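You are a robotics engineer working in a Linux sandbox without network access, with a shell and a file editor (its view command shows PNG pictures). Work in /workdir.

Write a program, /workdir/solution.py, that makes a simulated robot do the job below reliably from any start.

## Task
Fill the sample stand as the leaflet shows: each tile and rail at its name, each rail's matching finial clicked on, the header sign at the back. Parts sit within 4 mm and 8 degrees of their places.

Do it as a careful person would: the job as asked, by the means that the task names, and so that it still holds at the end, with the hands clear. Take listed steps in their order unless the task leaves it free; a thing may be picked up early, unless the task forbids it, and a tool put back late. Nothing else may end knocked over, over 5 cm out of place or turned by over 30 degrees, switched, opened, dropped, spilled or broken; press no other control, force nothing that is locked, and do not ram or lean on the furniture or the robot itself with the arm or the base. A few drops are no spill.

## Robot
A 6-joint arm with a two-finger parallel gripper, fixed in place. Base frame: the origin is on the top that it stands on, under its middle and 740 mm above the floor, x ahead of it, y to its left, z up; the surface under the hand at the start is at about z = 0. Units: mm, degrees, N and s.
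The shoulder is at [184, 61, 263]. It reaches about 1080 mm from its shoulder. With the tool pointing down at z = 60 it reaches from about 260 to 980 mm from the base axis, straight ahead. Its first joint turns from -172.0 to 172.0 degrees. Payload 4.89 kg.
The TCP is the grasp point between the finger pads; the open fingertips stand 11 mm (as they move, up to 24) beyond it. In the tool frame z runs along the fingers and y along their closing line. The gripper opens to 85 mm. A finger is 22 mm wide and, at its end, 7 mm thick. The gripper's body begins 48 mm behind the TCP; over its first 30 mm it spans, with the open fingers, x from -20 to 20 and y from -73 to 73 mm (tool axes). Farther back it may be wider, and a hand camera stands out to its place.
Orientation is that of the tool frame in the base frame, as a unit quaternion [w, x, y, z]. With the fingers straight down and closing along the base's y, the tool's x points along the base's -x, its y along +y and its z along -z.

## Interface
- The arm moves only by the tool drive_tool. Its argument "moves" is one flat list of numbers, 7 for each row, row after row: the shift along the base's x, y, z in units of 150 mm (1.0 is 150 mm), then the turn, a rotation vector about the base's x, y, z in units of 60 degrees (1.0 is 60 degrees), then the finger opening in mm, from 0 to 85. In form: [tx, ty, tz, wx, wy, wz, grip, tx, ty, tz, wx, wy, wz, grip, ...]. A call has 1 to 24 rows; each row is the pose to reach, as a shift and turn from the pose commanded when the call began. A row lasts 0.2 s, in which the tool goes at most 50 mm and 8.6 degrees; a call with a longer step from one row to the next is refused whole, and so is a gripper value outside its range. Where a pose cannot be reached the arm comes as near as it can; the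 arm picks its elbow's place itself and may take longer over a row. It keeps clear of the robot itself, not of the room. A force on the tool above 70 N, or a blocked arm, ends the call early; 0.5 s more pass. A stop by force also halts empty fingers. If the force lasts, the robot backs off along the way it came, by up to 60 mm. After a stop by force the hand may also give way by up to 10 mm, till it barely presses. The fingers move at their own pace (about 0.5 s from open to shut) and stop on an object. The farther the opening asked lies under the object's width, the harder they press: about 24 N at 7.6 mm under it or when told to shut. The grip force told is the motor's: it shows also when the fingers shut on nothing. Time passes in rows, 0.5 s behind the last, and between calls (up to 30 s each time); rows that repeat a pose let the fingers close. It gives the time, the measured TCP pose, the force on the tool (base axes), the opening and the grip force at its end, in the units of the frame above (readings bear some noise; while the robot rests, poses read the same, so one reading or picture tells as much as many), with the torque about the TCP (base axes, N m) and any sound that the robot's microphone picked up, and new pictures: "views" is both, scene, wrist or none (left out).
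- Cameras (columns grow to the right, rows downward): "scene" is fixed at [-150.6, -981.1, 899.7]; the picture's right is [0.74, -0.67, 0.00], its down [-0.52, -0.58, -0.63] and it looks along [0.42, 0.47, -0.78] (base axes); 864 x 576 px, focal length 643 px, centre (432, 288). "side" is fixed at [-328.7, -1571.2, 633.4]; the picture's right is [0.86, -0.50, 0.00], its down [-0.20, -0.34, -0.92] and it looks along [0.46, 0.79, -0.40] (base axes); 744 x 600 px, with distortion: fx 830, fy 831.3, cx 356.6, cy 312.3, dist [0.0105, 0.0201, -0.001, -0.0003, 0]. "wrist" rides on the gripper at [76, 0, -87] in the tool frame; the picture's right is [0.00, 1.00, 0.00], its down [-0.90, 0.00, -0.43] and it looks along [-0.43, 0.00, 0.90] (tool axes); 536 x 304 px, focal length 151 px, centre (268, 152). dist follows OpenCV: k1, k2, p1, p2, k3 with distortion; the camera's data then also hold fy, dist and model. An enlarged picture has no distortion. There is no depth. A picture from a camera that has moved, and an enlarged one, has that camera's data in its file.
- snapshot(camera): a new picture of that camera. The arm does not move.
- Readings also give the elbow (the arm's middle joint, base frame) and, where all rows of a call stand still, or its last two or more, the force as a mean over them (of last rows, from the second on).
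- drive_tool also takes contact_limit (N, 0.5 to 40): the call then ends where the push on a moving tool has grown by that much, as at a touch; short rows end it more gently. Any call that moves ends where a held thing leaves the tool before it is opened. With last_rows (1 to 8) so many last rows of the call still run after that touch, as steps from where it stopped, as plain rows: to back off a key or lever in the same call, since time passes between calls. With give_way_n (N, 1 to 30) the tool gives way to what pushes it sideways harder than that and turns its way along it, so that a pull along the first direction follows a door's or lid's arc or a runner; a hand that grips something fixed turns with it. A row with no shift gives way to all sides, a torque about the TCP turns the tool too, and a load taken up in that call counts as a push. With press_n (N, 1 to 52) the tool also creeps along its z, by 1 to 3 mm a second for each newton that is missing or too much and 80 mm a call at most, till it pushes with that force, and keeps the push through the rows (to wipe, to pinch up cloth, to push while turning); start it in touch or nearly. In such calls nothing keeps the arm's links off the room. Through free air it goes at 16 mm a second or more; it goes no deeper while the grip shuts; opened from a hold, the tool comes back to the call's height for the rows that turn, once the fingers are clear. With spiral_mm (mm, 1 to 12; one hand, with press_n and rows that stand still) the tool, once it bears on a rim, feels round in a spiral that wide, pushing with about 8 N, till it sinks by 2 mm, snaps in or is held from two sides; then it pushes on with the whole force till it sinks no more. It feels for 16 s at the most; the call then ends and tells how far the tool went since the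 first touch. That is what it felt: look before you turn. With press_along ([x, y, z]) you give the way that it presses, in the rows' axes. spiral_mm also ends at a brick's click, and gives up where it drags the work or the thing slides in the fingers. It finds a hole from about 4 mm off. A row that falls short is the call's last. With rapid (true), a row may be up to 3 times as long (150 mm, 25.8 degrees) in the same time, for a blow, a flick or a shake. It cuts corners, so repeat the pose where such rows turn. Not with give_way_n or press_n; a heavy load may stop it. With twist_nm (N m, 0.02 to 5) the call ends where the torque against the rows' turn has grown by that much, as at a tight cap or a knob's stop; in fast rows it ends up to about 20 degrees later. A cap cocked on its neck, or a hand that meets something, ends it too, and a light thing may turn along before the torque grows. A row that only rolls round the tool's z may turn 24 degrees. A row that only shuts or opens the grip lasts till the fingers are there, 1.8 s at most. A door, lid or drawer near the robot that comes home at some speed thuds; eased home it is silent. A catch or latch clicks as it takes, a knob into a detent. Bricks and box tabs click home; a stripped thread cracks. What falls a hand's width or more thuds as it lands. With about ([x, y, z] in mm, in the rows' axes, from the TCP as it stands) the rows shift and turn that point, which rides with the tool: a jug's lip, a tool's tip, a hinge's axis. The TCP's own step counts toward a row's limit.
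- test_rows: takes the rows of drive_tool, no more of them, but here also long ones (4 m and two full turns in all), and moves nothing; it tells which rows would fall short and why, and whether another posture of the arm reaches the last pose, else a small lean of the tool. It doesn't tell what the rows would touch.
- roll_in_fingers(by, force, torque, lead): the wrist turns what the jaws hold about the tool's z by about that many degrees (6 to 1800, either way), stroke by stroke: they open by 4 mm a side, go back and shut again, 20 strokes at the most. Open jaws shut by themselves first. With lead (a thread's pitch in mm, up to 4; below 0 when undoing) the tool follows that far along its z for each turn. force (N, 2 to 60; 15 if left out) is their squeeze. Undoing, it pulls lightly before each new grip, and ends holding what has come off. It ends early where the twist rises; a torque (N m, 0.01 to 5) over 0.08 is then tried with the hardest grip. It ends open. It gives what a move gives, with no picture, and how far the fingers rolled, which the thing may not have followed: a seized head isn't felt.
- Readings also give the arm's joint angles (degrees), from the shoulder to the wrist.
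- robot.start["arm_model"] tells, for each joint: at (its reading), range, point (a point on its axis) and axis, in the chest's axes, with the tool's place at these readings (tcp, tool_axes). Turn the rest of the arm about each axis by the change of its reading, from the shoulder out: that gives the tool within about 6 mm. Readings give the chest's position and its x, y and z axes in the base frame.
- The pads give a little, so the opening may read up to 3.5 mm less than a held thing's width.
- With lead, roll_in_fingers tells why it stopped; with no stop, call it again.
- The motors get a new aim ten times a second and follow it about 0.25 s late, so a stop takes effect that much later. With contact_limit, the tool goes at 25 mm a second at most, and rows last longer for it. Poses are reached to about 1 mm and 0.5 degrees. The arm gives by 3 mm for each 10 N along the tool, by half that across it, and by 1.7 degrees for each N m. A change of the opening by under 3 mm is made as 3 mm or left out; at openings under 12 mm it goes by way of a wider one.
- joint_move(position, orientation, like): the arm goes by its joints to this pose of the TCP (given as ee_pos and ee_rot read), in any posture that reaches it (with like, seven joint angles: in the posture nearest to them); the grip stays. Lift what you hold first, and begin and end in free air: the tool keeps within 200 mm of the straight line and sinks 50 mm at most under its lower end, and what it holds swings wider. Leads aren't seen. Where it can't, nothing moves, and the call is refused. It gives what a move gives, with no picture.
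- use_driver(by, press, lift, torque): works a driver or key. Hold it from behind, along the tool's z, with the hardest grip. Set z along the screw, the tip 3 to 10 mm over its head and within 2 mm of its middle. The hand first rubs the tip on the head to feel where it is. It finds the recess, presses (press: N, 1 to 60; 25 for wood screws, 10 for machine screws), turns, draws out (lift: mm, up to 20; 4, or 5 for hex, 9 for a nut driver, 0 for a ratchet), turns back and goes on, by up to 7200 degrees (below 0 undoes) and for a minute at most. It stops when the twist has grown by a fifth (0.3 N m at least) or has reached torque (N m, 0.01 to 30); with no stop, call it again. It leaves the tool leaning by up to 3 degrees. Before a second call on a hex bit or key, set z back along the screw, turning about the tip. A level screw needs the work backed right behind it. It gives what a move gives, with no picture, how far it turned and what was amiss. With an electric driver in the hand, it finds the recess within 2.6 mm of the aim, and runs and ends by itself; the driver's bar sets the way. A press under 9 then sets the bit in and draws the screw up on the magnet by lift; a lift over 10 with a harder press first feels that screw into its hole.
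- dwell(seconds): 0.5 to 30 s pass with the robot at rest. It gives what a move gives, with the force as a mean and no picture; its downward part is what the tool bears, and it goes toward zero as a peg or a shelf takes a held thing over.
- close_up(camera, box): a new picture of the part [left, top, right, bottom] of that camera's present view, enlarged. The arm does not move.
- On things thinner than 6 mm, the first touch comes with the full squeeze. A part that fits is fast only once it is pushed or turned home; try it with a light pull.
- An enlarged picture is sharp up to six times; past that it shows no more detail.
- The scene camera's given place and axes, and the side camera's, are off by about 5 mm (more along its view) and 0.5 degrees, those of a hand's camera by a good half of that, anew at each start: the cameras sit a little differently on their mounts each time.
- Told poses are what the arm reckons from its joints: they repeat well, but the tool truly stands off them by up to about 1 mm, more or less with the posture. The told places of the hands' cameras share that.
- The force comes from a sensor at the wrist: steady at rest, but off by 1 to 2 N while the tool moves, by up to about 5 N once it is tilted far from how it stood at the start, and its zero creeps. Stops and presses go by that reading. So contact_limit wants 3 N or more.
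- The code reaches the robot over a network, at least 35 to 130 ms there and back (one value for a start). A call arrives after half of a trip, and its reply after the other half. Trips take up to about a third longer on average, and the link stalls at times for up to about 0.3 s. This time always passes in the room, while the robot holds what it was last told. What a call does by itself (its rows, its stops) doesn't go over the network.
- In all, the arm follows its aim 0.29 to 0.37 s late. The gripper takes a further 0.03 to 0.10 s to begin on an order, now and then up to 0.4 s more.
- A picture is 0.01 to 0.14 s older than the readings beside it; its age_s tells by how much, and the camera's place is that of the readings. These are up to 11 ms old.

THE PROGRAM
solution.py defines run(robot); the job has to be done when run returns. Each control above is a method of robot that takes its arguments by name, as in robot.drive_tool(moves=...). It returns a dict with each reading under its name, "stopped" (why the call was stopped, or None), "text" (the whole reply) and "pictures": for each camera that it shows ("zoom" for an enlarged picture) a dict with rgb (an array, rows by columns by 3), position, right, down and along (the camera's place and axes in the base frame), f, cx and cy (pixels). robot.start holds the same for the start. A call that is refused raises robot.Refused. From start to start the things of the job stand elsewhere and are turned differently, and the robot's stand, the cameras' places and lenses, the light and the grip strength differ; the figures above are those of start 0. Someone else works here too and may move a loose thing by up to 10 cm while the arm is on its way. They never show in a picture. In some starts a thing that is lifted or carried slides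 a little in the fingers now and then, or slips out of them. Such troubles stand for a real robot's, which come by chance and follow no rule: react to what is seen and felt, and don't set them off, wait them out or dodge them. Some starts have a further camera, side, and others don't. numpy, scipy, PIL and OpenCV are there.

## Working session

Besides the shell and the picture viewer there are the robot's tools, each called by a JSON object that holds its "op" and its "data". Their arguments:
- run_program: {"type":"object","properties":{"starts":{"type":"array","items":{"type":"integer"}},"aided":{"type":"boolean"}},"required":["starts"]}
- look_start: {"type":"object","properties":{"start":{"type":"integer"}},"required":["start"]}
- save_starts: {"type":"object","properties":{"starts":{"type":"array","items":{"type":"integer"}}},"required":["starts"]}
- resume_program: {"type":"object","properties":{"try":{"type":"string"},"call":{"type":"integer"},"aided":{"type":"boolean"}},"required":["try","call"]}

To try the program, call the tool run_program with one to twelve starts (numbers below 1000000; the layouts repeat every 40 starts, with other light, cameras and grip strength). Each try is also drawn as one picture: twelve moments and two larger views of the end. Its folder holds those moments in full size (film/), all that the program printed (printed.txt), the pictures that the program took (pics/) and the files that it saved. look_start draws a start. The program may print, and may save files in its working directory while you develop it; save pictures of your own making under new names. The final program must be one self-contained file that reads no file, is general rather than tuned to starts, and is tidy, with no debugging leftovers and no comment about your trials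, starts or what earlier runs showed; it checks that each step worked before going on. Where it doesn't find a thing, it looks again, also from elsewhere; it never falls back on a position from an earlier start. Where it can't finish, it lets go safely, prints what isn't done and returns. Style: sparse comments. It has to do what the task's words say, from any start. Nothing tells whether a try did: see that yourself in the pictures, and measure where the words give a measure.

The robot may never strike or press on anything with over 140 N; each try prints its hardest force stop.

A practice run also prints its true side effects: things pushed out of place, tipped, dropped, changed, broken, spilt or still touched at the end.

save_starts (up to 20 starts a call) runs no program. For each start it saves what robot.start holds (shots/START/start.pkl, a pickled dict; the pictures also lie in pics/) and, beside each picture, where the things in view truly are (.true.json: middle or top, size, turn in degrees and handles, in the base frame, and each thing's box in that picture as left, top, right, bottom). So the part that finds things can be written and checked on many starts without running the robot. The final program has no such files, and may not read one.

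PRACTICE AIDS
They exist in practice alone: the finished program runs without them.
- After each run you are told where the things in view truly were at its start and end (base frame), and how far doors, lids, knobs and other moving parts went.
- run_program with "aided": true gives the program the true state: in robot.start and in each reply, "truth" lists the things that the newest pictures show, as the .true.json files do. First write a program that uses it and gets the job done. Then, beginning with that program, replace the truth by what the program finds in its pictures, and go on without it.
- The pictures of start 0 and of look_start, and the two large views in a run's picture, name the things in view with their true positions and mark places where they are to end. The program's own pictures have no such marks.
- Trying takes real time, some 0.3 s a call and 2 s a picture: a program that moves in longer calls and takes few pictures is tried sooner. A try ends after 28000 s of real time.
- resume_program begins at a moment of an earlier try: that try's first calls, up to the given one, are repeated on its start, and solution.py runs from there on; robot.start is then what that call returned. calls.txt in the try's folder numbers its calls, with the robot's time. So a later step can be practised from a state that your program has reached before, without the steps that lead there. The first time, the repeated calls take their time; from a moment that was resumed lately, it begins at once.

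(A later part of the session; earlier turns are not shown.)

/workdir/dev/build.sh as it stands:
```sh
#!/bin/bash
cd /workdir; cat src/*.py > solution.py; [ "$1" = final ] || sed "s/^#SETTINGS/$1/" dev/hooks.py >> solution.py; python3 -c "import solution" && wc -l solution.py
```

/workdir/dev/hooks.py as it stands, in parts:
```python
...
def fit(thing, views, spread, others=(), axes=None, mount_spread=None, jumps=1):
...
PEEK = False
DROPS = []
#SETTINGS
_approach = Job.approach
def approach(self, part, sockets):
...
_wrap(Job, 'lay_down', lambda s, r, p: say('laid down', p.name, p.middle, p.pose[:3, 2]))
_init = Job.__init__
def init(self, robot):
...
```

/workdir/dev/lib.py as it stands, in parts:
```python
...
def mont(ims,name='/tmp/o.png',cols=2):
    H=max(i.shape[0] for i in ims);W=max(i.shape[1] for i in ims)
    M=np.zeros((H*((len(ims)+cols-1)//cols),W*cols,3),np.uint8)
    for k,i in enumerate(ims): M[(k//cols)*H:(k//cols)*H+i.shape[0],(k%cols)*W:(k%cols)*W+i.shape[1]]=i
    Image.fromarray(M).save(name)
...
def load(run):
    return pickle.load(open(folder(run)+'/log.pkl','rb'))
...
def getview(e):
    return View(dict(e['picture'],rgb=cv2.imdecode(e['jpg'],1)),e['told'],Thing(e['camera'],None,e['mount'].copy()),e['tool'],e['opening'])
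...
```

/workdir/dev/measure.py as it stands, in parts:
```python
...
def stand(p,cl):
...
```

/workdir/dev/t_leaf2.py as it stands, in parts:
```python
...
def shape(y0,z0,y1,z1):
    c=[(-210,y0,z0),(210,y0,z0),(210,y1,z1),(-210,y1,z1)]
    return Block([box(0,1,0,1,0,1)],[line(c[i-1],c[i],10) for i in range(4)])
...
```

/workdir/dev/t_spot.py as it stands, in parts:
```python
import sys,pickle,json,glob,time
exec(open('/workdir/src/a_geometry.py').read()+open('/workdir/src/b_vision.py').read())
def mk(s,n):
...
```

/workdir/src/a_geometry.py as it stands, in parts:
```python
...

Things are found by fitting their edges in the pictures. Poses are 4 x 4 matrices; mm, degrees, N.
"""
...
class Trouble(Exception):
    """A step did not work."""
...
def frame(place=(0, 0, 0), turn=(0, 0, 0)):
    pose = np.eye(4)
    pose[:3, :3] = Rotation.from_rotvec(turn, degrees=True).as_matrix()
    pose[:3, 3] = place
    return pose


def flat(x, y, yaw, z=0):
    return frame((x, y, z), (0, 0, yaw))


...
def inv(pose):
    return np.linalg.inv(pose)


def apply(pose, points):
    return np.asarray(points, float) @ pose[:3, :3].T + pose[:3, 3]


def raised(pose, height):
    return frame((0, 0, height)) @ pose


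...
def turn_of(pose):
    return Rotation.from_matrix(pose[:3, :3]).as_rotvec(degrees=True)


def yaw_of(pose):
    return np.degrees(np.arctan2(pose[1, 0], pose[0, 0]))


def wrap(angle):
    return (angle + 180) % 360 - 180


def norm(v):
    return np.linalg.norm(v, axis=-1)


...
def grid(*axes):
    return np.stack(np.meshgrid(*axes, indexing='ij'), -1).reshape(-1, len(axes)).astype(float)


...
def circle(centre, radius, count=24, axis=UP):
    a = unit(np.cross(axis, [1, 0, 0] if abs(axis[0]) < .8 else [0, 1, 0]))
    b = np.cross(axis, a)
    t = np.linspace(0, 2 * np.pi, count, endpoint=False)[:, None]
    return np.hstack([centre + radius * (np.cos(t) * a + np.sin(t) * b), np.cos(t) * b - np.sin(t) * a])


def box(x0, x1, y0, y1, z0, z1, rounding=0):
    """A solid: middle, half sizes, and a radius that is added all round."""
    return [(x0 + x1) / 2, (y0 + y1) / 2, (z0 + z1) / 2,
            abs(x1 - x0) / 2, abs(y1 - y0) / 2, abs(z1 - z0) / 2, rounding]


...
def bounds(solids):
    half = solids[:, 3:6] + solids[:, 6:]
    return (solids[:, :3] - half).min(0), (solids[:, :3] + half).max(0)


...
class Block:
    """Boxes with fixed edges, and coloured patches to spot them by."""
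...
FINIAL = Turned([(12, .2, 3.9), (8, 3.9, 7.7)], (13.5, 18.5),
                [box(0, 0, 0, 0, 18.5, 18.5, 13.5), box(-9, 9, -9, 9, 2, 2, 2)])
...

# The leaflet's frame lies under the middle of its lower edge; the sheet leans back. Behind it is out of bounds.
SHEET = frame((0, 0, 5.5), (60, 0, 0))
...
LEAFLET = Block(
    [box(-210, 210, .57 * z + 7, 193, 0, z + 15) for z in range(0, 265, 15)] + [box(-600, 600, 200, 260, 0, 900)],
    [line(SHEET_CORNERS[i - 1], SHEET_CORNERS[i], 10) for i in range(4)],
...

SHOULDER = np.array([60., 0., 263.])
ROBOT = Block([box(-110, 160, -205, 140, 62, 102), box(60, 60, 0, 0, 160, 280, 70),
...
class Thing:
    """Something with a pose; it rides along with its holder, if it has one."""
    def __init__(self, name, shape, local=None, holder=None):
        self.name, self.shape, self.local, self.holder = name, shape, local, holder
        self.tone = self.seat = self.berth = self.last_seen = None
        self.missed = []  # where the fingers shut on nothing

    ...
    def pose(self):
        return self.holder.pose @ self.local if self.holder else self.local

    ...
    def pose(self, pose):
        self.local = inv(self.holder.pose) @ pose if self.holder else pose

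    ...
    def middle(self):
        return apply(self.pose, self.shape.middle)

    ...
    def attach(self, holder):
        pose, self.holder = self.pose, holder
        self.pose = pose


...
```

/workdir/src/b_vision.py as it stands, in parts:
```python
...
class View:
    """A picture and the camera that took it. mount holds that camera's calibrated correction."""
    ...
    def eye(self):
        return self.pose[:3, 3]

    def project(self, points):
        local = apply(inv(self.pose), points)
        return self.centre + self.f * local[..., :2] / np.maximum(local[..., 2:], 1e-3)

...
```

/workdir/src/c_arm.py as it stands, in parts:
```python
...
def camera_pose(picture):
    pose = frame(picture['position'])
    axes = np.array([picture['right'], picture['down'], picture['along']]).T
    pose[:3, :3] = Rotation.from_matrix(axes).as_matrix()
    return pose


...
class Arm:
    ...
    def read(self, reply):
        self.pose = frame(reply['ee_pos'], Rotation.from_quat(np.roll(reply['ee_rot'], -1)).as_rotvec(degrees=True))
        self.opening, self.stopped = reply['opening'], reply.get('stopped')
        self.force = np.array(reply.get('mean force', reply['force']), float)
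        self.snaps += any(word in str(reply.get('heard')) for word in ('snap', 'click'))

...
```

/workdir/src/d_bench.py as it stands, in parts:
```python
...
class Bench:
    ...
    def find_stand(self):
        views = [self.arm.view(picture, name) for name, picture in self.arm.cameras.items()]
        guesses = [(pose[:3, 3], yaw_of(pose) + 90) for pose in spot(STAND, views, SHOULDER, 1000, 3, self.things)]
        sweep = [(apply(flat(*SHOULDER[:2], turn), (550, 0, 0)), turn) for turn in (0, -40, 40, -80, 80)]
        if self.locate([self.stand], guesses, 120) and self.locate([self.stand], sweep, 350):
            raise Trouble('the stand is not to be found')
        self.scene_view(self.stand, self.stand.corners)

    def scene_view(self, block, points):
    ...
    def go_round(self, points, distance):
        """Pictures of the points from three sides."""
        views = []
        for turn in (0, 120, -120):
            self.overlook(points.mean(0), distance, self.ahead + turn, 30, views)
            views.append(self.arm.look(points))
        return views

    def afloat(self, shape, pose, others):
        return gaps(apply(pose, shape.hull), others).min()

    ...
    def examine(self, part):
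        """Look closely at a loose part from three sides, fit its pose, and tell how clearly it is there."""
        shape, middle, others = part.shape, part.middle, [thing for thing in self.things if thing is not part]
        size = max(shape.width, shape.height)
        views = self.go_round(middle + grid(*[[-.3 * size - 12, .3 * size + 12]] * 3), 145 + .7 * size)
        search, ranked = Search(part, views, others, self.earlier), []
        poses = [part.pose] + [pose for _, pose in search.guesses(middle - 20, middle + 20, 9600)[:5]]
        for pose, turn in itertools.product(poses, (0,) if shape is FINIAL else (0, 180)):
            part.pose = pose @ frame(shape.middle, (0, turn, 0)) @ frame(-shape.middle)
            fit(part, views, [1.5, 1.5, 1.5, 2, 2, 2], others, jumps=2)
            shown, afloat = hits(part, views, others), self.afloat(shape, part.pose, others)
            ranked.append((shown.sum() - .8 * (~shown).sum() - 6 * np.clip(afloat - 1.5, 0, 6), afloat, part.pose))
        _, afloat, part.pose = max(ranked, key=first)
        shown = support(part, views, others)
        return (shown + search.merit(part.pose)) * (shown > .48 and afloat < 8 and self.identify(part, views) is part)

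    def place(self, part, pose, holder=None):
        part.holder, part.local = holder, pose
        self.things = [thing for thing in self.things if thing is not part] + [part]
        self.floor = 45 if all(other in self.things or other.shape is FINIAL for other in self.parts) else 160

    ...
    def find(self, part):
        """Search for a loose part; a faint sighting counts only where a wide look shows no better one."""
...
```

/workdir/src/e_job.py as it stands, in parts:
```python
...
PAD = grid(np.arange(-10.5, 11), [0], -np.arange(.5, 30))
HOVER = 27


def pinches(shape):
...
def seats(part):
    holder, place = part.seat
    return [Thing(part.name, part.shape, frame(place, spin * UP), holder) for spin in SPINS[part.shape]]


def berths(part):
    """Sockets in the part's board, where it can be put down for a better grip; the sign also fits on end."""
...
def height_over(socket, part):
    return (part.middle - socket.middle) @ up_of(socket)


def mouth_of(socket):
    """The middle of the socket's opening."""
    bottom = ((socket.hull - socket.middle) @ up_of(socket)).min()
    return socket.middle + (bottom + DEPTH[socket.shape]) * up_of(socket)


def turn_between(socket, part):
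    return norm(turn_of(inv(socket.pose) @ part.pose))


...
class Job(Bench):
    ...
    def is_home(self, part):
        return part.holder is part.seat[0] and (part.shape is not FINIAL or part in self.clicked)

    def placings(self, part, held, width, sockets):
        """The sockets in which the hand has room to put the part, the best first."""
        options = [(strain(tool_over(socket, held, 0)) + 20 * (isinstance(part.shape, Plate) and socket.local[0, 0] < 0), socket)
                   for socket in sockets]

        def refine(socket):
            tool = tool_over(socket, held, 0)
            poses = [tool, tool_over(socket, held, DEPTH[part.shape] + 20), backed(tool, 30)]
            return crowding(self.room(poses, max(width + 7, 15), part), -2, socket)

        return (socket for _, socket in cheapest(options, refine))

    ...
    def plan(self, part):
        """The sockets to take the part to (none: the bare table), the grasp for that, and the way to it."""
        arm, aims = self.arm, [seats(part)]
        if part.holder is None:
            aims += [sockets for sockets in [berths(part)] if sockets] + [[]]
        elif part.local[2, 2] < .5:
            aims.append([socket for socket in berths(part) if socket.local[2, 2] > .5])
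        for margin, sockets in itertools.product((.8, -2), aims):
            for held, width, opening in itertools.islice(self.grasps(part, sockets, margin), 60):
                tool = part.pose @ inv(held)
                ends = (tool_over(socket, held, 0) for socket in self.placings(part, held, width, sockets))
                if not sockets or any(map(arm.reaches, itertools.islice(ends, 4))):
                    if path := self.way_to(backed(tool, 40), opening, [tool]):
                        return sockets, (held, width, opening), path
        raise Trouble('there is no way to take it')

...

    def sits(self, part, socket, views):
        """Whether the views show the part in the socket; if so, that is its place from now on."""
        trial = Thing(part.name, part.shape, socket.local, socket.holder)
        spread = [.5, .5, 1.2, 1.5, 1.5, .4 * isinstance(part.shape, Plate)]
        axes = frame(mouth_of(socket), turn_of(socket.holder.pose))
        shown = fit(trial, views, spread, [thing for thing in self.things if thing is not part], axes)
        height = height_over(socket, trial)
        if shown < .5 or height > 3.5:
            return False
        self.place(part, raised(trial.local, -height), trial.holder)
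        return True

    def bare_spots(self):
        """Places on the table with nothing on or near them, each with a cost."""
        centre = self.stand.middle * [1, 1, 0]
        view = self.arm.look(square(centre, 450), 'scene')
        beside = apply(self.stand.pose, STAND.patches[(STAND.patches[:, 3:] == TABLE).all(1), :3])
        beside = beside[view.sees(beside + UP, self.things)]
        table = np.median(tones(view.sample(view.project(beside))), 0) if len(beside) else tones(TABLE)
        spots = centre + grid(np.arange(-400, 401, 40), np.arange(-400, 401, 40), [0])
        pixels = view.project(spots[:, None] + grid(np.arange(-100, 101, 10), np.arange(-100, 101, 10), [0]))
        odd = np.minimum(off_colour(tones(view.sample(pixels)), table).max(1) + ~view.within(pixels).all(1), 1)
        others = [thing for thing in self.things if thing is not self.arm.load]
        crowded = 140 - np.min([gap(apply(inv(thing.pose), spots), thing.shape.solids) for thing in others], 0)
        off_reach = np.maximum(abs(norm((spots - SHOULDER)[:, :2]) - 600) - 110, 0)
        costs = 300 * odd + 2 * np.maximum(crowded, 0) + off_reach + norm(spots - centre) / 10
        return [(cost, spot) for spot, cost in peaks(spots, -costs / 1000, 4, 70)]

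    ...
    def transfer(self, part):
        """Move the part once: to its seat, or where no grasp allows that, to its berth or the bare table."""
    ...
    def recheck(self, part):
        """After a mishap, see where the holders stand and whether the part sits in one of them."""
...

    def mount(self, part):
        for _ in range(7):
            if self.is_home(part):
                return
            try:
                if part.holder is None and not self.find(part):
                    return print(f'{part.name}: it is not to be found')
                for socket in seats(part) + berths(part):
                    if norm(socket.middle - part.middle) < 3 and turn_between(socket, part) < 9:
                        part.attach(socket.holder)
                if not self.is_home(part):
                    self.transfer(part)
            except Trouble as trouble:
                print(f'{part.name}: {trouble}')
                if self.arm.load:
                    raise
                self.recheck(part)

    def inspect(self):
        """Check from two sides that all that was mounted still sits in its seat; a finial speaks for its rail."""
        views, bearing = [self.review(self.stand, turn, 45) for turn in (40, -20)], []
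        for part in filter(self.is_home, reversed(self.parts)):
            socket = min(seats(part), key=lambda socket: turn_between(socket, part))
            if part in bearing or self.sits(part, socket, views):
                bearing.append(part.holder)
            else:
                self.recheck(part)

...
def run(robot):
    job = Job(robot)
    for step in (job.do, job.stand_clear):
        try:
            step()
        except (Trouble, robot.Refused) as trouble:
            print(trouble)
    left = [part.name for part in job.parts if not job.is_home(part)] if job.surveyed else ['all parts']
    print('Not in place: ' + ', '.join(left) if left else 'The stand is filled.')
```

View /tmp/o.png

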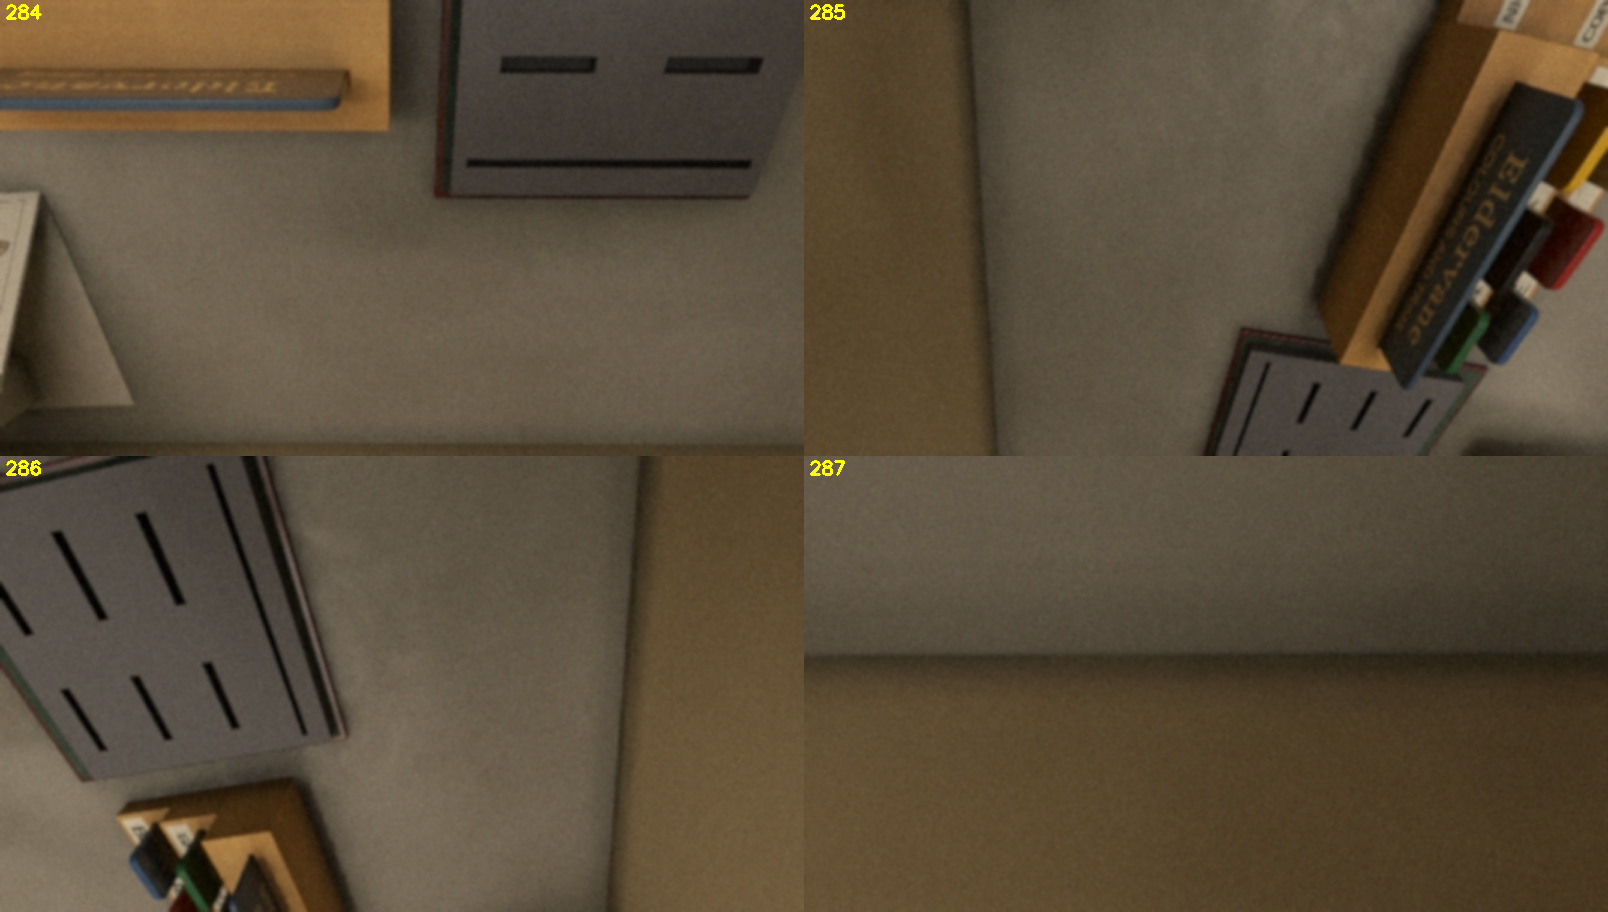

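View /workdir/runs/017_start79/film.png

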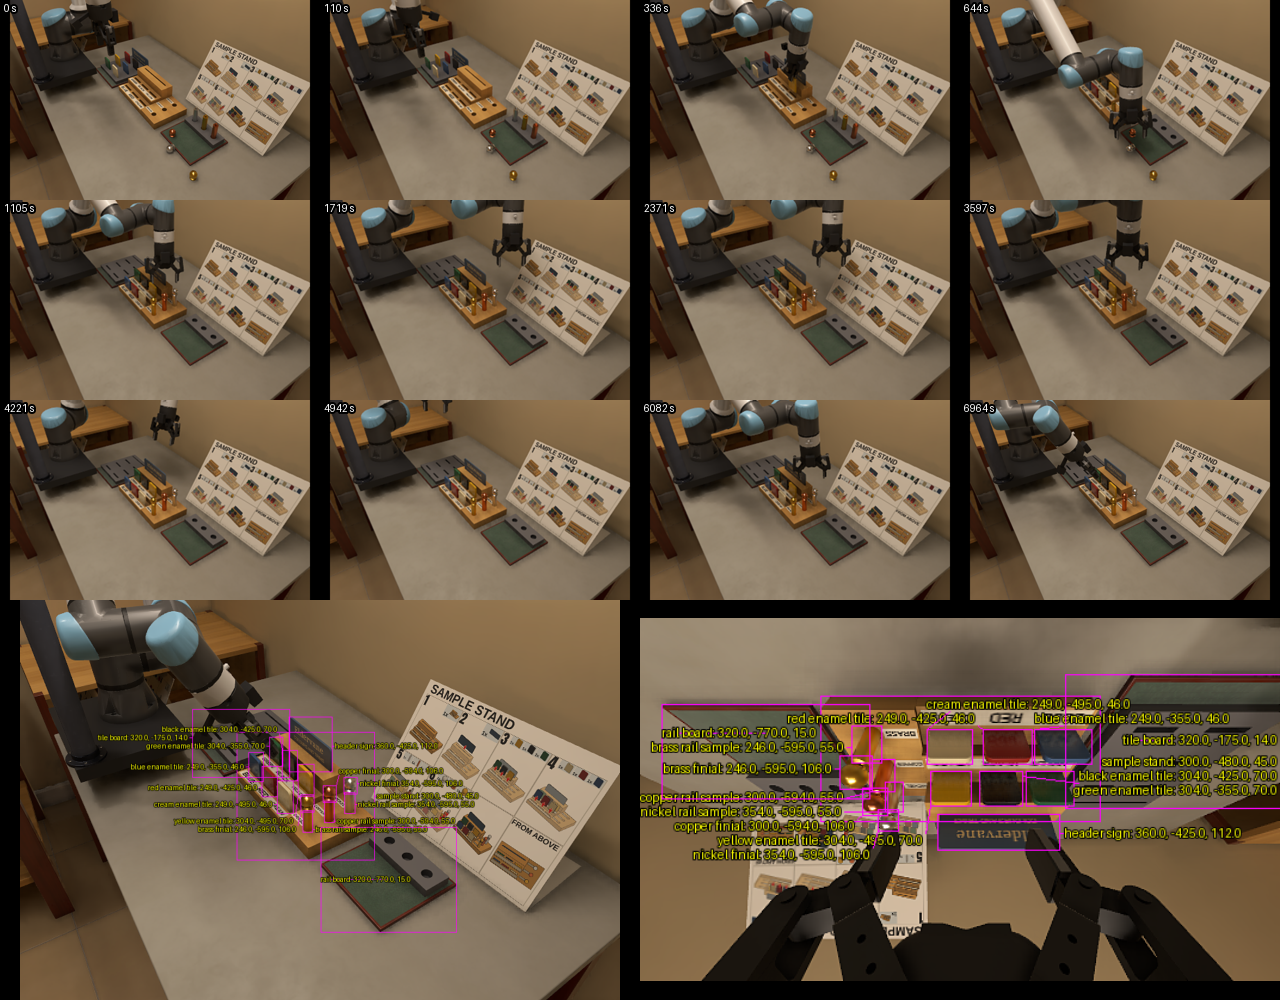

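```bash
cd /workdir; ls shots | wc -l; ls shots/0 shots/0/pics; python3 - <<'E'
exec(open('/workdir/dev/lib.py').read())
import os
t=json.load(open(glob.glob('shots/0/pics/*scene*.true.json')[0]))
print(type(t), (t if isinstance(t,list) else t.get('things'))[0] if t else '')
for k in range(40):
    T={}
    for f in glob.glob(f'shots/{k}/pics/*.true.json'):
        t=json.load(open(f)); t=t if isinstance(t,list) else t['things']
        for x in t: T[x['name']]=x
    if k==0: print(list(T))
    s=[v for n,v in T.items() if 'stand' in n][0]
    l=[v for n,v in T.items() if 'leaflet' in n]
    S=flat(*s['centre'][:2],s['yaw'])
    print(k,s['centre'],s['yaw'],[ (apply(inv(S),x['centre']).round(),x['yaw']-s['yaw']) for x in l],[(apply(inv(S),T[n]['centre'])[:2].round(),round(wrap(T[n]['yaw']-s['yaw']))) for n in T if 'board' in n])
E
grep -h "located leaflet True" runs/01[2-7]*/trace.txt | cut -c1-80 | sort | uniq | head -40
```

```text
40
shots/0:
pics
start.pkl

shots/0/pics:
000_scene.json
000_scene.png
000_scene.true.json
000_side.json
000_side.png
000_side.true.json
000_wrist.json
000_wrist.png
000_wrist.true.json
<class 'dict'> {'name': 'sample stand', 'centre': [317.0, -470.0, 45.0], 'size': [330.0, 170.0, 90.0], 'yaw': -89.0, 'tilt': 0, 'foot_top_z': [0.0, 90.0], 'box': [337, 194, 539, 389]}
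['sample stand', 'blue enamel tile', 'red enamel tile', 'cream enamel tile', 'green enamel tile', 'black enamel tile', 'yellow enamel tile', 'header sign', 'brass rail sample', 'copper rail sample', 'nickel rail sample', 'brass finial', 'copper finial', 'nickel finial', 'tile board']
0 [317.0, -470.0, 45.0] -89.0 [] [(array([-295.,    8.]), -1)]
1 [520.0, -300.0, 45.0] -180.0 [] [(array([-305.,   20.]), 0)]
2 [520.0, -300.0, 45.0] -180.0 [(array([289., 246., 133.]), 357.0)] [(array([290.,  20.]), 0)]
3 [525.0, -302.0, 45.0] 179.0 [(array([270., 250., 133.]), -1.0)] [(array([295.,  23.]), 1)]
4 [516.0, -320.0, 45.0] -177.0 [(array([296., 224., 133.]), 1.0)] [(array([286., -15.]), -3)]
5 [317.0, -481.0, 45.0] -85.0 [] [(array([301., -27.]), -3)]
6 [520.0, -300.0, 45.0] -180.0 [(array([270., 275., 133.]), 360.0)] [(array([290.,  20.]), 0)]
7 [518.0, -317.0, 45.0] -177.0 [] []
8 [521.0, -312.0, 45.0] 178.0 [] []
9 [520.0, -300.0, 45.0] 180.0 [(array([301., 259., 133.]), -2.0)] [(array([290.,  21.]), 5)]
10 [308.0, -483.0, 45.0] -89.0 [] [(array([-308.,   17.]), -1)]
11 [522.0, -319.0, 45.0] -176.0 [] []
12 [314.0, -479.0, 45.0] -92.0 [] [(array([-304.,   -5.]), 2)]
13 [529.0, -312.0, 45.0] -178.0 [] []
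14 [520.0, -300.0, 45.0] 180.0 [] []
15 [518.0, -306.0, 45.0] 178.0 [] [(array([-307.,    3.]), 2), (array([305.,  37.]), 7)]
16 [300.0, -480.0, 45.0] -90.0 [] []
17 [518.0, -217.0, 45.0] 175.0 [(array([213., 253., 133.]), -1.0)] [(array([287.,  28.]), 5)]
18 [523.0, -219.0, 45.0] -178.0 [] []
19 [527.0, -311.0, 45.0] -180.0 [] [(array([-298.,    9.]), 0)]
20 [527.0, -322.0, 45.0] -178.0 [] []
21 [319.0, -473.0, 45.0] -93.0 [] [(array([-298.,  -15.]), 3)]
22 [320.0, -482.0, 45.0] -91.0 [] [(array([288.,   5.]), 1)]
23 [520.0, -300.0, 45.0] -180.0 [(array([248., 270., 133.]), 0.0)] [(array([302.,  28.]), -4)]
24 [304.0, -479.0, 45.0] -89.0 [] [(array([291.,  11.]), -1), (array([-301.,   38.]), 0)]
25 [528.0, -311.0, 45.0] -180.0 [] []
26 [516.0, -323.0, 45.0] -175.0 [(array([288., 206., 133.]), 352.0)] [(array([285., -28.]), -5)]
27 [312.0, -485.0, 45.0] -93.0 [(array([273., 256., 133.]), -1.0)] [(array([284.,  23.]), 3)]
28 [524.0, -311.0, 45.0] 177.0 [(array([262., 267., 133.]), -355.0)] [(array([293.,  24.]), 3)]
29 [528.0, -310.0, 45.0] -179.0 [] []
30 [517.0, -307.0, 45.0] -179.0 [] []
31 [520.0, -300.0, 45.0] -180.0 [(array([253., 259., 133.]), 2.0)] [(array([290.,  20.]), 0)]
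32 [520.0, -313.0, 45.0] -179.0 [(array([251., 240., 133.]), 358.0)] [(array([290.,   2.]), -1)]
33 [524.0, -310.0, 45.0] -178.0 [] []
34 [521.0, -212.0, 45.0] -180.0 [] [(array([-304.,    8.]), 0)]
35 [314.0, 418.0, 45.0] -93.0 [] [(array([291.,  43.]), 10)]
36 [470.0, -300.0, 45.0] -180.0 [(array([248., 246., 133.]), 356.0)] [(array([289.,  16.]), -2)]
37 [470.0, -300.0, 45.0] -180.0 [(array([250., 261., 133.]), 4.0)] []
38 [311.0, -483.0, 45.0] -91.0 [] [(array([-308.,    4.]), 1)]
39 [300.0, -480.0, 45.0] -90.0 [] []
[24] located leaflet True [ 227.33 -472.53    0.  ] yaw 177.6 up [0. 0.] 1.00
[25] located leaflet True [ 297.46 -454.46    0.  ] yaw 174.5 up [0. 0.] 1.00
[25] located leaflet True [ 462.98 -766.62    0.  ] yaw -86.3 up [ 0. -0.] 1.00
[26] located leaflet True [ 205.91 -363.31    0.  ] yaw -175.4 up [ 0. -0.] 1.00
[26] located leaflet True [ 215.84 -361.41    0.  ] yaw -176.4 up [ 0. -0.] 1.00
[26] located leaflet True [ 228.23 -445.48    0.  ] yaw 175.4 up [0. 0.] 1.00
[26] located leaflet True [ 257.92 -464.26    0.  ] yaw 178.3 up [0. 0.] 1.00
[26] located leaflet True [ 450.56 -719.11    0.  ] yaw -88.5 up [ 0. -0.] 1.00
[26] located leaflet True [ 462.9  -766.71    0.  ] yaw -86.4 up [ 0. -0.] 1.00
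[27] located leaflet True [ 241.87 -451.43    0.  ] yaw 176.8 up [0. 0.] 1.00
[27] located leaflet True [ 297.68 -454.31    0.  ] yaw 174.5 up [0. 0.] 1.00
[28] located leaflet True [ 205.97 -363.19    0.  ] yaw -175.4 up [ 0. -0.] 1.00
[28] located leaflet True [ 245.69 -449.57    0.  ] yaw 177.1 up [0. 0.] 1.00
[28] located leaflet True [ 255.3  -458.69    0.  ] yaw 177.1 up [0. 0.] 1.00
[28] located leaflet True [ 258.22 -464.11    0.  ] yaw 178.3 up [0. 0.] 1.00
[28] located leaflet True [ 462.9  -766.71    0.  ] yaw -86.4 up [ 0. -0.] 1.00
[29] located leaflet True [ 215.82 -361.51    0.  ] yaw -176.4 up [ 0. -0.] 1.00
[30] located leaflet True [ 249.69 -440.36    0.  ] yaw 178.0 up [0. 0.] 1.00
[30] located leaflet True [ 272.16 -464.94    0.  ] yaw -180.0 up [ 0. -0.] 1.00
[31] located leaflet True [ 450.48 -734.52    0.  ] yaw -95.8 up [ 0. -0.] 1.00
```

```bash
cd /workdir; python3 - <<'E'
exec(open('/workdir/dev/lib.py').read())
L=load('17:79')
def floor(v,px):
    r=v.pose[:3,:3]@np.r_[(np.array(px)-v.centre)/v.f,1]; return v.eye-r*v.eye[2]/r[2]
print(floor(getview(L[287]),(100,199/1.5)),floor(getview(L[287]),(500,199/1.5)))
print(floor(getview(L[284]),(100,443/1.5)),floor(getview(L[284]),(500,444/1.5)))
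print(floor(getview(L[286]),(640/1.5,4)),floor(getview(L[286]),(609/1.5,300)))
# scene pictures: draw lines 340, 360 behind the stand
ims=[]
for k in (0,1,4,17,26,35,36,34,27):
    s=pickle.load(open(f'shots/{k}/start.pkl','rb')); p=s['pictures']['scene']
    v=View(p,camera_pose(p),Thing('m',None,np.eye(4)),np.eye(4),85)
    T={}
    for f in glob.glob(f'shots/{k}/pics/*.true.json'):
        for x in json.load(open(f))['things']: T[x['name']]=x
    st=T['sample stand']; S=flat(*st['centre'][:2],90*round(st['yaw']/90))
    im=np.array(p['rgb']).copy()
    for d,c in((320,(255,0,0)),(360,(0,255,0))):
        for q in v.project(apply(S,grid(np.arange(-900,900,25),[d],[0]))): cv2.circle(im,tuple(int(a) for a in q),1,c,-1)
    cv2.putText(im,str(k),(5,28),0,1,(255,255,0),2); ims.append(cv2.resize(im,(600,400),interpolation=cv2.INTER_AREA))
mont(ims,cols=3)
E
```

```text
[ 688.23 -121.4    -0.  ] [688.55  37.97   0.  ]
[ 690.6  -547.69    0.  ] [687.65  33.09  -0.  ]
[ 689.39 -130.15    0.  ] [ 693.08 -546.06    0.  ]
```

View /tmp/o.png

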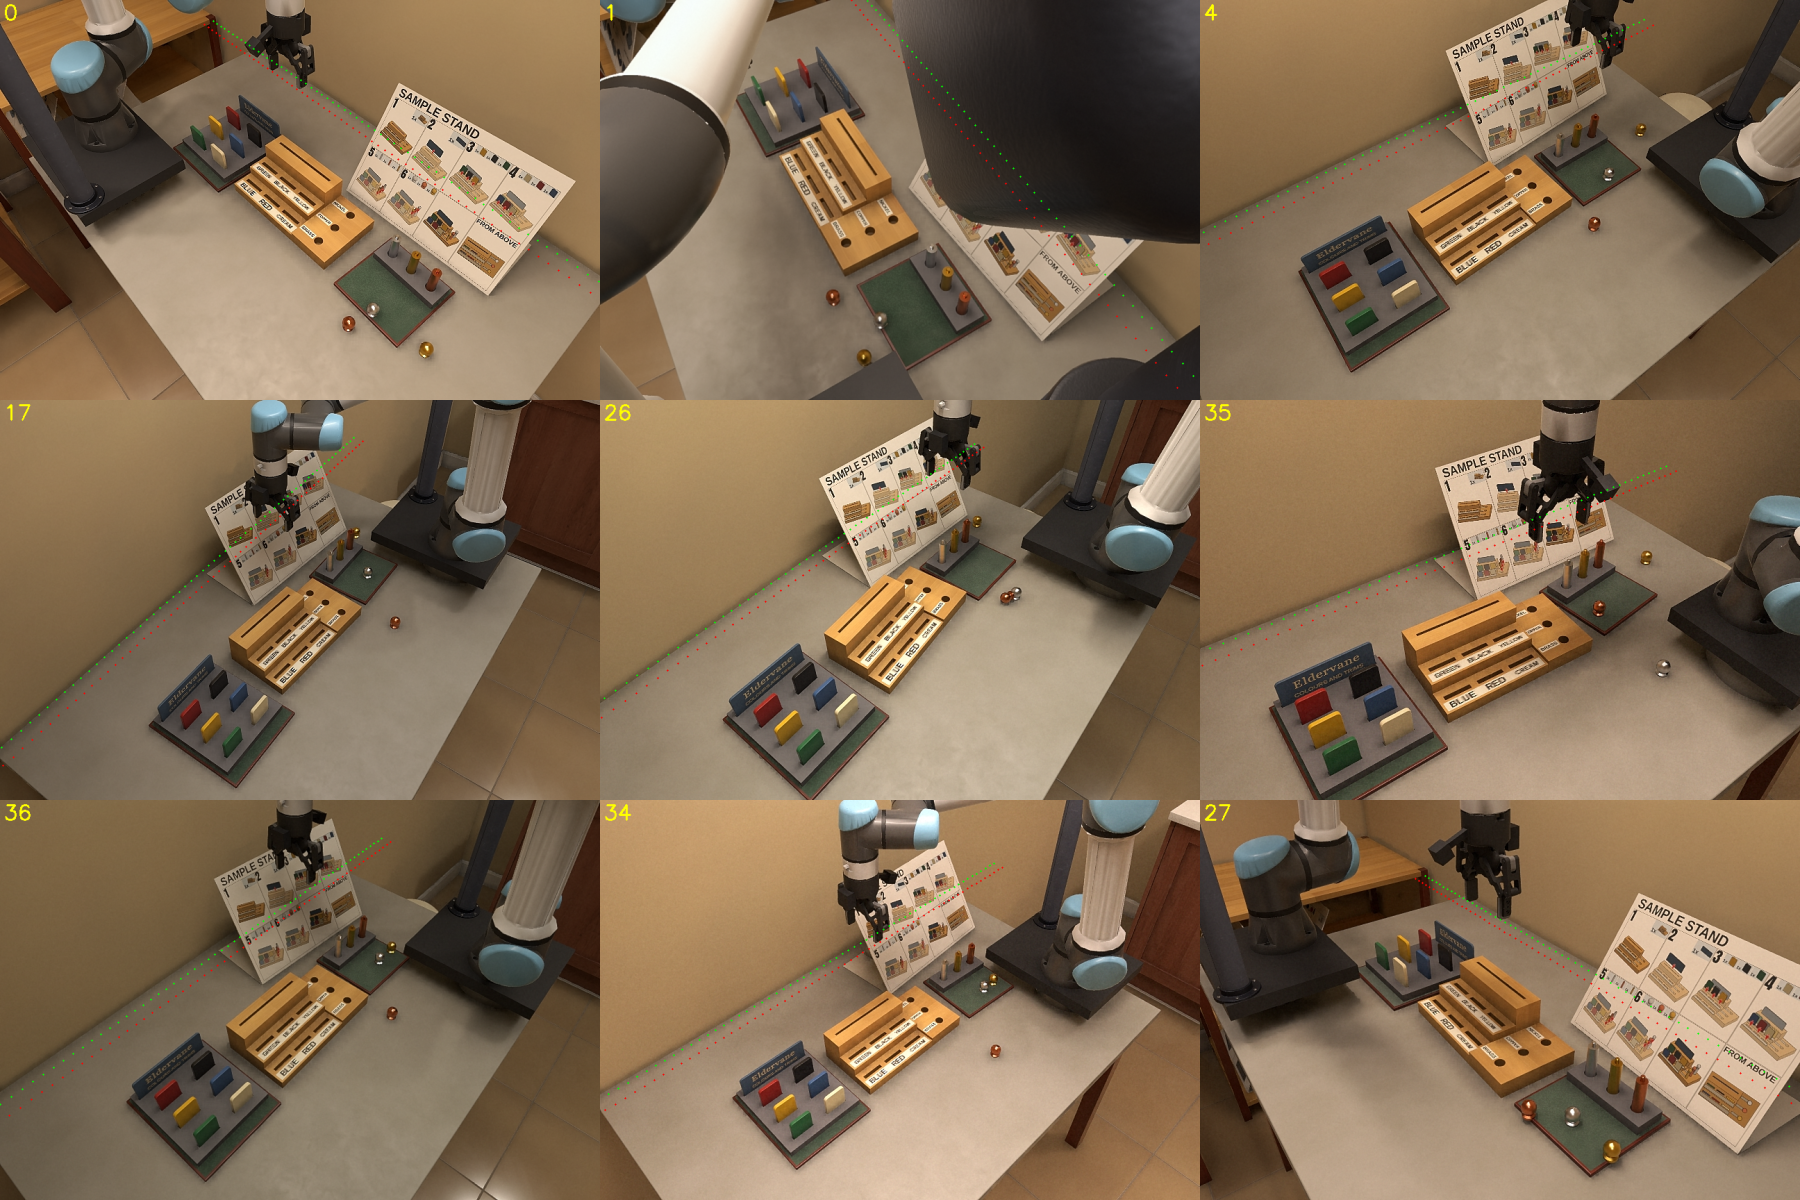

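```bash
cd /workdir; python3 - <<'E'
import glob,re,collections,numpy as np
S=collections.defaultdict(list)
for f in sorted(glob.glob('runs/01[0-7]*/trace.txt')):
    lines=open(f).read().splitlines()
    for a,b in zip(lines,lines[1:]):
        m=re.search(r'fit sits (\w+) (\w+) v\[([^\]]*)\] ([\d.]+)',a)
        if m and ' sits ' in b:
            n=len(m[3].split(','))
            S[m[2],n,'True' in b.split('TRUE')[0]].append(float(m[4]))
for k in sorted(S): 
    v=np.sort(S[k]); print(k,len(v),v[:8], np.median(v), v[-5:])
print()
for f in sorted(glob.glob('runs/01[4-7]*/trace.txt')):
    for l in open(f):
        m=re.search(r'examine (\w+) (\w+) ([\d.-]+) \d+ merit (\S+) sup (\S+) \[([^\]]*)\].*TRUE \[([^\]]*)\]',l)
        if m:
            p=np.array(m[6].split(),float); t=np.array(m[7].split(','),float)
            S['ex',m[2]=='finial',np.linalg.norm(p-t)<8].append(float(m[3]))
for k in S:
    if k[0]=='ex': v=np.sort(S[k]); print(k,len(v),v[v>0] if k[2]==False else v)
E
```

```text
('finial', 1, False) 7 [0.27 0.28 0.4  0.4  0.42 0.43 0.44] 0.4 [0.4  0.4  0.42 0.43 0.44]
('finial', 1, True) 50 [0.57 0.6  0.63 0.71 0.73 0.76 0.76 0.77] 0.855 [0.92 0.92 0.93 0.93 0.93]
('finial', 2, False) 3 [0.44 0.45 0.46] 0.45 [0.44 0.45 0.46]
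('finial', 2, True) 66 [0.51 0.53 0.54 0.54 0.55 0.56 0.56 0.56] 0.645 [0.72 0.73 0.73 0.74 0.75]
('rail', 1, False) 23 [0.05 0.11 0.11 0.11 0.14 0.16 0.16 0.16] 0.19 [0.36 0.43 0.45 0.47 0.48]
('rail', 1, True) 61 [0.5  0.52 0.57 0.61 0.62 0.67 0.75 0.8 ] 0.9 [0.93 0.93 0.93 0.94 0.95]
('rail', 2, False) 4 [0.44 0.46 0.47 0.49] 0.46499999999999997 [0.44 0.46 0.47 0.49]
('rail', 2, True) 8 [0.5  0.52 0.61 0.61 0.69 0.71 0.83 0.85] 0.6499999999999999 [0.61 0.69 0.71 0.83 0.85]
('sign', 1, False) 37 [0.   0.   0.   0.   0.   0.01 0.01 0.02] 0.14 [0.22 0.22 0.27 0.95 0.95]
('sign', 1, True) 21 [0.53 0.78 0.8  0.81 0.82 0.82 0.83 0.85] 0.89 [0.94 0.94 0.95 0.95 0.95]
('sign', 2, False) 2 [0.18 0.32] 0.25 [0.18 0.32]
('sign', 2, True) 18 [0.81 0.83 0.84 0.85 0.85 0.85 0.85 0.85] 0.86 [0.9  0.9  0.92 0.96 0.97]
('tile', 1, False) 18 [0.09 0.14 0.14 0.18 0.2  0.21 0.22 0.24] 0.305 [0.37 0.39 0.41 0.43 0.49]
('tile', 1, True) 116 [0.62 0.64 0.69 0.73 0.73 0.74 0.75 0.75] 0.9 [0.94 0.94 0.94 0.94 0.94]
('tile', 2, True) 154 [0.54 0.59 0.6  0.61 0.61 0.62 0.67 0.67] 0.84 [0.93 0.93 0.94 0.94 0.95]

('ex', False, np.True_) 10 [0.99 1.21 1.37 1.4  1.42 1.66 1.74 1.89 2.35 2.37]
('ex', True, np.True_) 16 [1.43 1.5  1.79 1.84 1.87 1.89 1.91 1.94 1.94 1.96 1.99 1.99 2.02 2.03
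 2.03 2.13]
('ex', True, np.False_) 4 [0.98]
('ex', False, np.False_) 85 [0.67 0.69 0.71 0.71 0.71 0.72 0.73 0.76 0.77 0.78 0.79 0.81 0.82 0.83
 0.86 0.87 0.9  0.9  0.91 0.92 0.92 0.92 0.93 0.93 0.98 1.1  1.15]
```

```bash
cd /workdir; cp -r src /tmp/src_v4; python3 - <<'E'
import re
def sub(f,a,b):
    s=open(f).read(); assert s.count(a)==1,(f,a,s.count(a)); open(f,'w').write(s.replace(a,b))
A,C,D,E='src/a_geometry.py','src/c_arm.py','src/d_bench.py','src/e_job.py'
sub(A,"the sheet leans back. Behind it is out of bounds.","the sheet leans back.")
sub(A," + [box(-600, 600, 200, 260, 0, 900)],",",")
sub(A,"SHOULDER = np.array([60.","WALL = Block([box(-2000, 2000, 350, 2000, 0, 900)])  # behind the stand, and square to the robot\n\nSHOULDER = np.array([60.")
sub(D,"""            raise Trouble('the stand is not to be found')
""","""            raise Trouble('the stand is not to be found')
        self.things.append(Thing('wall', WALL, flat(*self.stand.middle[:2], 90 * round(yaw_of(self.stand.pose) / 90))))
""")
sub(D,"""    def afloat(self""","""    def close_views(self, part):
        size = max(part.shape.width, part.shape.height)
        return self.go_round(part.middle + grid(*[[-.3 * size - 12, .3 * size + 12]] * 3), 145 + .7 * size)

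    def afloat(self""")
sub(D,"""        size = max(shape.width, shape.height)
        views = self.go_round(middle + grid(*[[-.3 * size - 12, .3 * size + 12]] * 3), 145 + .7 * size)
""","""        views = self.close_views(part)
""")
sub(C,"self.opening, self.stopped = reply['opening'], reply.get('stopped')","self.clock, self.opening, self.stopped = reply['clock'], reply['opening'], reply.get('stopped')")
sub(E,"HOVER = 27\n","HOVER = 27\nPATIENCE = 7200  # s\n")
s=open(E).read()
a=s.index("    def sits(self"); b=s.index("    def bare_spots")
s=s[:a]+'''    def sits(self, part, socket, views):
        """Whether the views, or in doubt closer ones, show the part in the socket; if so, that is its place now."""
        trial, others = Thing(part.name, part.shape, socket.local, socket.holder), [thing for thing in self.things if thing is not part]
        spread = np.array([.5, .5, 1.2, 1.5, 1.5, .4 * isinstance(part.shape, Plate)])
        axes = frame(mouth_of(socket), turn_of(socket.holder.pose))
        surplus = fit(trial, views, spread, others, axes) - .5
        if -.25 < surplus < 0:
            trial.local = socket.local
            surplus = fit(trial, self.close_views(trial), spread + [.5, .5, 0, 0, 0, 0], others, axes) - .4
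        height = height_over(socket, trial)
        if surplus < 0 or height > 3.5:
            return False
        self.place(part, raised(trial.local, -height), trial.holder)
        return True

'''+s[b:]
a=s.index("    def mount(self"); b=s.index("    def inspect")
s=s[:a]+'''    def mount(self, part):
        for attempt in range(7):
            try:
                if attempt and mishap:
                    self.recheck(part)
                mishap = False
                if self.is_home(part) or self.arm.clock > PATIENCE:
                    return
                if part.holder is None and not self.find(part):
                    return print(f'{part.name}: it is not to be found')
                for socket in seats(part) + berths(part):
                    if norm(socket.middle - part.middle) < 3 and turn_between(socket, part) < 9:
                        part.attach(socket.holder)
                if not self.is_home(part):
                    self.transfer(part)
            except (Trouble, self.arm.robot.Refused) as trouble:
                print(f'{part.name}: {trouble}')
                mishap = True
                if self.arm.load:
                    raise

'''+s[b:]
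s=s.replace("        for attempt in range(7):\n            try:\n                if attempt and mishap:","        mishap = False\n        for _ in range(8):\n            try:\n                if mishap:")
s=s.replace("        except (Trouble, robot.Refused) as trouble:\n            print(trouble)","        except Exception as trouble:\n            print(f'Given up: {trouble}')")
s=s.replace("""        raise Trouble('there is no way to take it')""","""        part.missed.append(part.middle)
        raise Trouble('there is no way to take it')""")
s=s.replace("""        trial, others = Thing(part.name, part.shape, socket.local, socket.holder), [thing for thing in self.things if thing is not part]
""","""        trial = Thing(part.name, part.shape, socket.local, socket.holder)
        others = [thing for thing in self.things if thing is not part]
""")
open(E,'w').write(s)
sub(A,"# where the fingers shut on nothing","# where it was tried for in vain")
H='dev/hooks.py'
sub(H,"_init = Job.__init__","""def _traced(name):
    f = getattr(Job, name)
    def g(self):
        try: return f(self)
        except Trouble: raise
        except Exception:
            print(traceback.format_exc()); raise
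    setattr(Job, name, g)
_traced('do'); _traced('stand_clear')
_init = Job.__init__""")
sub(H,"DROPS = []\n","DROPS = []\nPATIENCE = 2600\n")
E
grep -n "clock" shots/0/start.pkl | head -1; python3 -c "
import pickle; s=pickle.load(open('/workdir/shots/0/start.pkl','rb')); print([k for k in s])"; cat dev/build.sh
```

```text
['stopped', 'text', 'clock', 'ee_pos', 'ee_rot', 'force', 'moment', 'opening', 'finger_force', 'joint angles', 'elbow', 'chest position', 'chest axes', 'pictures', 'arm_model']
#!/bin/bash
cd /workdir; cat src/*.py > solution.py; [ "$1" = final ] || sed "s/^#SETTINGS/$1/" dev/hooks.py >> solution.py; python3 -c "import solution" && wc -l solution.pygrep: shots/0/start.pkl: binary file matches
```

```bash
cd /workdir; dev/build.sh ""
```

```text
1963 solution.py
```

{"op": "run_program", "data": {"starts": [48,49], "aided": true}}

```text
start 48: the program ran to its end; ended at 688 s after 447 calls; force stops 0; side effects: none; picture: runs/018_start48/film.png
truly, at the start (base frame, mm): sample stand middle [521.0, -312.0, 45.0], turned 178.0 degrees; blue enamel tile middle [772.0, -332.0, 47.0], turned 179.0 degrees; red enamel tile middle [867.0, -394.0, 47.0], turned 179.0 degrees; cream enamel tile middle [774.0, -272.0, 47.0], turned 179.0 degrees; green enamel tile middle [870.0, -274.0, 47.0], turned 179.0 degrees; black enamel tile middle [771.0, -392.0, 47.0], turned 179.0 degrees; yellow enamel tile middle [868.0, -334.0, 47.0], turned 179.0 degrees; header sign middle [818.0, -448.0, 49.0], turned 179.0 degrees; brass rail sample middle [230.0, -370.0, 56.0], turned -180.0 degrees; copper rail sample middle [175.0, -370.0, 56.0], turned -180.0 degrees; nickel rail sample middle [285.0, -370.0, 56.0], turned -180.0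 degrees; brass finial middle [60.0, -310.0, 16.0], turned -67.0 degrees; copper finial middle [301.0, -228.0, 25.0], turned 149.0 degrees; nickel finial middle [230.0, -275.0, 25.0], turned 0.0 degrees; rail board middle [230.0, -320.0, 15.0], turned 180.0 degrees; stand leaflet middle [287.0, -549.0, 133.0], turned -177.0 degrees
truly, at the end (base frame, mm): sample stand middle [521.0, -312.0, 45.0], turned 178.0 degrees; blue enamel tile middle [647.0, -265.0, 46.0], turned 179.0 degrees; red enamel tile middle [577.0, -263.0, 46.0], turned 178.0 degrees; cream enamel tile middle [507.0, -261.0, 46.0], turned 179.0 degrees; green enamel tile middle [646.0, -319.0, 70.0], turned 178.0 degrees; black enamel tile middle [576.0, -318.0, 70.0], turned 178.0 degrees; yellow enamel tile middle [506.0, -316.0, 70.0], turned 179.0 degrees; header sign middle [575.0, -373.0, 112.0], turned 178.0 degrees; brass rail sample middle [408.0, -255.0, 55.0], turned -151.0 degrees; copper rail sample middle [406.0, -309.0, 55.0], turned -151.0 degrees; nickel rail sample middle [404.0, -363.0, 55.0], turned -167.0 degrees; brass finial middle [408.0, -255.0, 106.0], turned -79.0 degrees; copper finial middle [406.0, -309.0, 106.0], turned 152.0 degrees; nickel finial middle [404.0, -363.0, 106.0], turned 21.0 degrees; rail board middle [230.0, -320.0, 15.0], turned 180.0 degrees; stand leaflet middle [287.0, -549.0, 133.0], turned -177.0 degrees
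cream tile: it slipped out of the fingers
The stand is filled.
[688] END real 394 cpu 120

start 49: the program ran to its end; ended at 691 s after 416 calls; force stops 0; side effects: none; picture: runs/018_start49/film.png
truly, at the start (base frame, mm): sample stand middle [520.0, -300.0, 45.0], turned -180.0 degrees; blue enamel tile middle [777.0, -305.0, 47.0], turned 180.0 degrees; red enamel tile middle [873.0, -365.0, 47.0], turned 180.0 degrees; cream enamel tile middle [777.0, -245.0, 47.0], turned 180.0 degrees; green enamel tile middle [873.0, -245.0, 47.0], turned 180.0 degrees; black enamel tile middle [777.0, -365.0, 47.0], turned 180.0 degrees; yellow enamel tile middle [873.0, -305.0, 47.0], turned 180.0 degrees; header sign middle [825.0, -420.0, 49.0], turned 180.0 degrees; brass rail sample middle [235.0, -371.0, 56.0], turned -175.0 degrees; copper rail sample middle [180.0, -376.0, 56.0], turned -175.0 degrees; nickel rail sample middle [290.0, -366.0, 56.0], turned -175.0 degrees; brass finial middle [201.0, -275.0, 25.0], turned -75.0 degrees; copper finial middle [316.0, -288.0, 25.0], turned -122.0 degrees; nickel finial middle [253.0, -154.0, 16.0], turned -87.0 degrees
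truly, at the end (base frame, mm): sample stand middle [520.0, -300.0, 45.0], turned -180.0 degrees; blue enamel tile middle [645.0, -249.0, 46.0], turned -180.0 degrees; red enamel tile middle [575.0, -249.0, 46.0], turned 180.0 degrees; cream enamel tile middle [505.0, -249.0, 46.0], turned -180.0 degrees; green enamel tile middle [645.0, -304.0, 70.0], turned -180.0 degrees; black enamel tile middle [575.0, -304.0, 70.0], turned 180.0 degrees; yellow enamel tile middle [505.0, -304.0, 70.0], turned -180.0 degrees; header sign middle [576.0, -360.0, 112.0], turned 180.0 degrees; brass rail sample middle [405.0, -246.0, 55.0], turned -149.0 degrees; copper rail sample middle [405.0, -300.0, 55.0], turned -150.0 degrees; nickel rail sample middle [405.0, -353.0, 55.0], turned -165.0 degrees; brass finial middle [405.0, -246.0, 106.0], turned -52.0 degrees; copper finial middle [405.0, -300.0, 106.0], turned -134.0 degrees; nickel finial middle [405.0, -353.0, 106.0], turned -70.0 degrees; tile board middle [825.0, -320.0, 14.0], turned -180.0 degrees; rail board middle [230.0, -321.0, 15.0], turned -175.0 degrees
The stand is filled.
[691] END real 376 cpu 119
```

```bash
cd /workdir; python3 - <<'E'
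def sub(f,a,b):
    s=open(f).read(); assert s.count(a)==1,(f,a,s.count(a)); open(f,'w').write(s.replace(a,b))
sub('src/e_job.py',"20 * (isinstance(part.shape, Plate) and socket.local[0, 0] < 0), socket)","20 * (part.shape is not FINIAL and socket.local[0, 0] < .99), socket)")
E
dev/build.sh ""
```

```text
1963 solution.py
```

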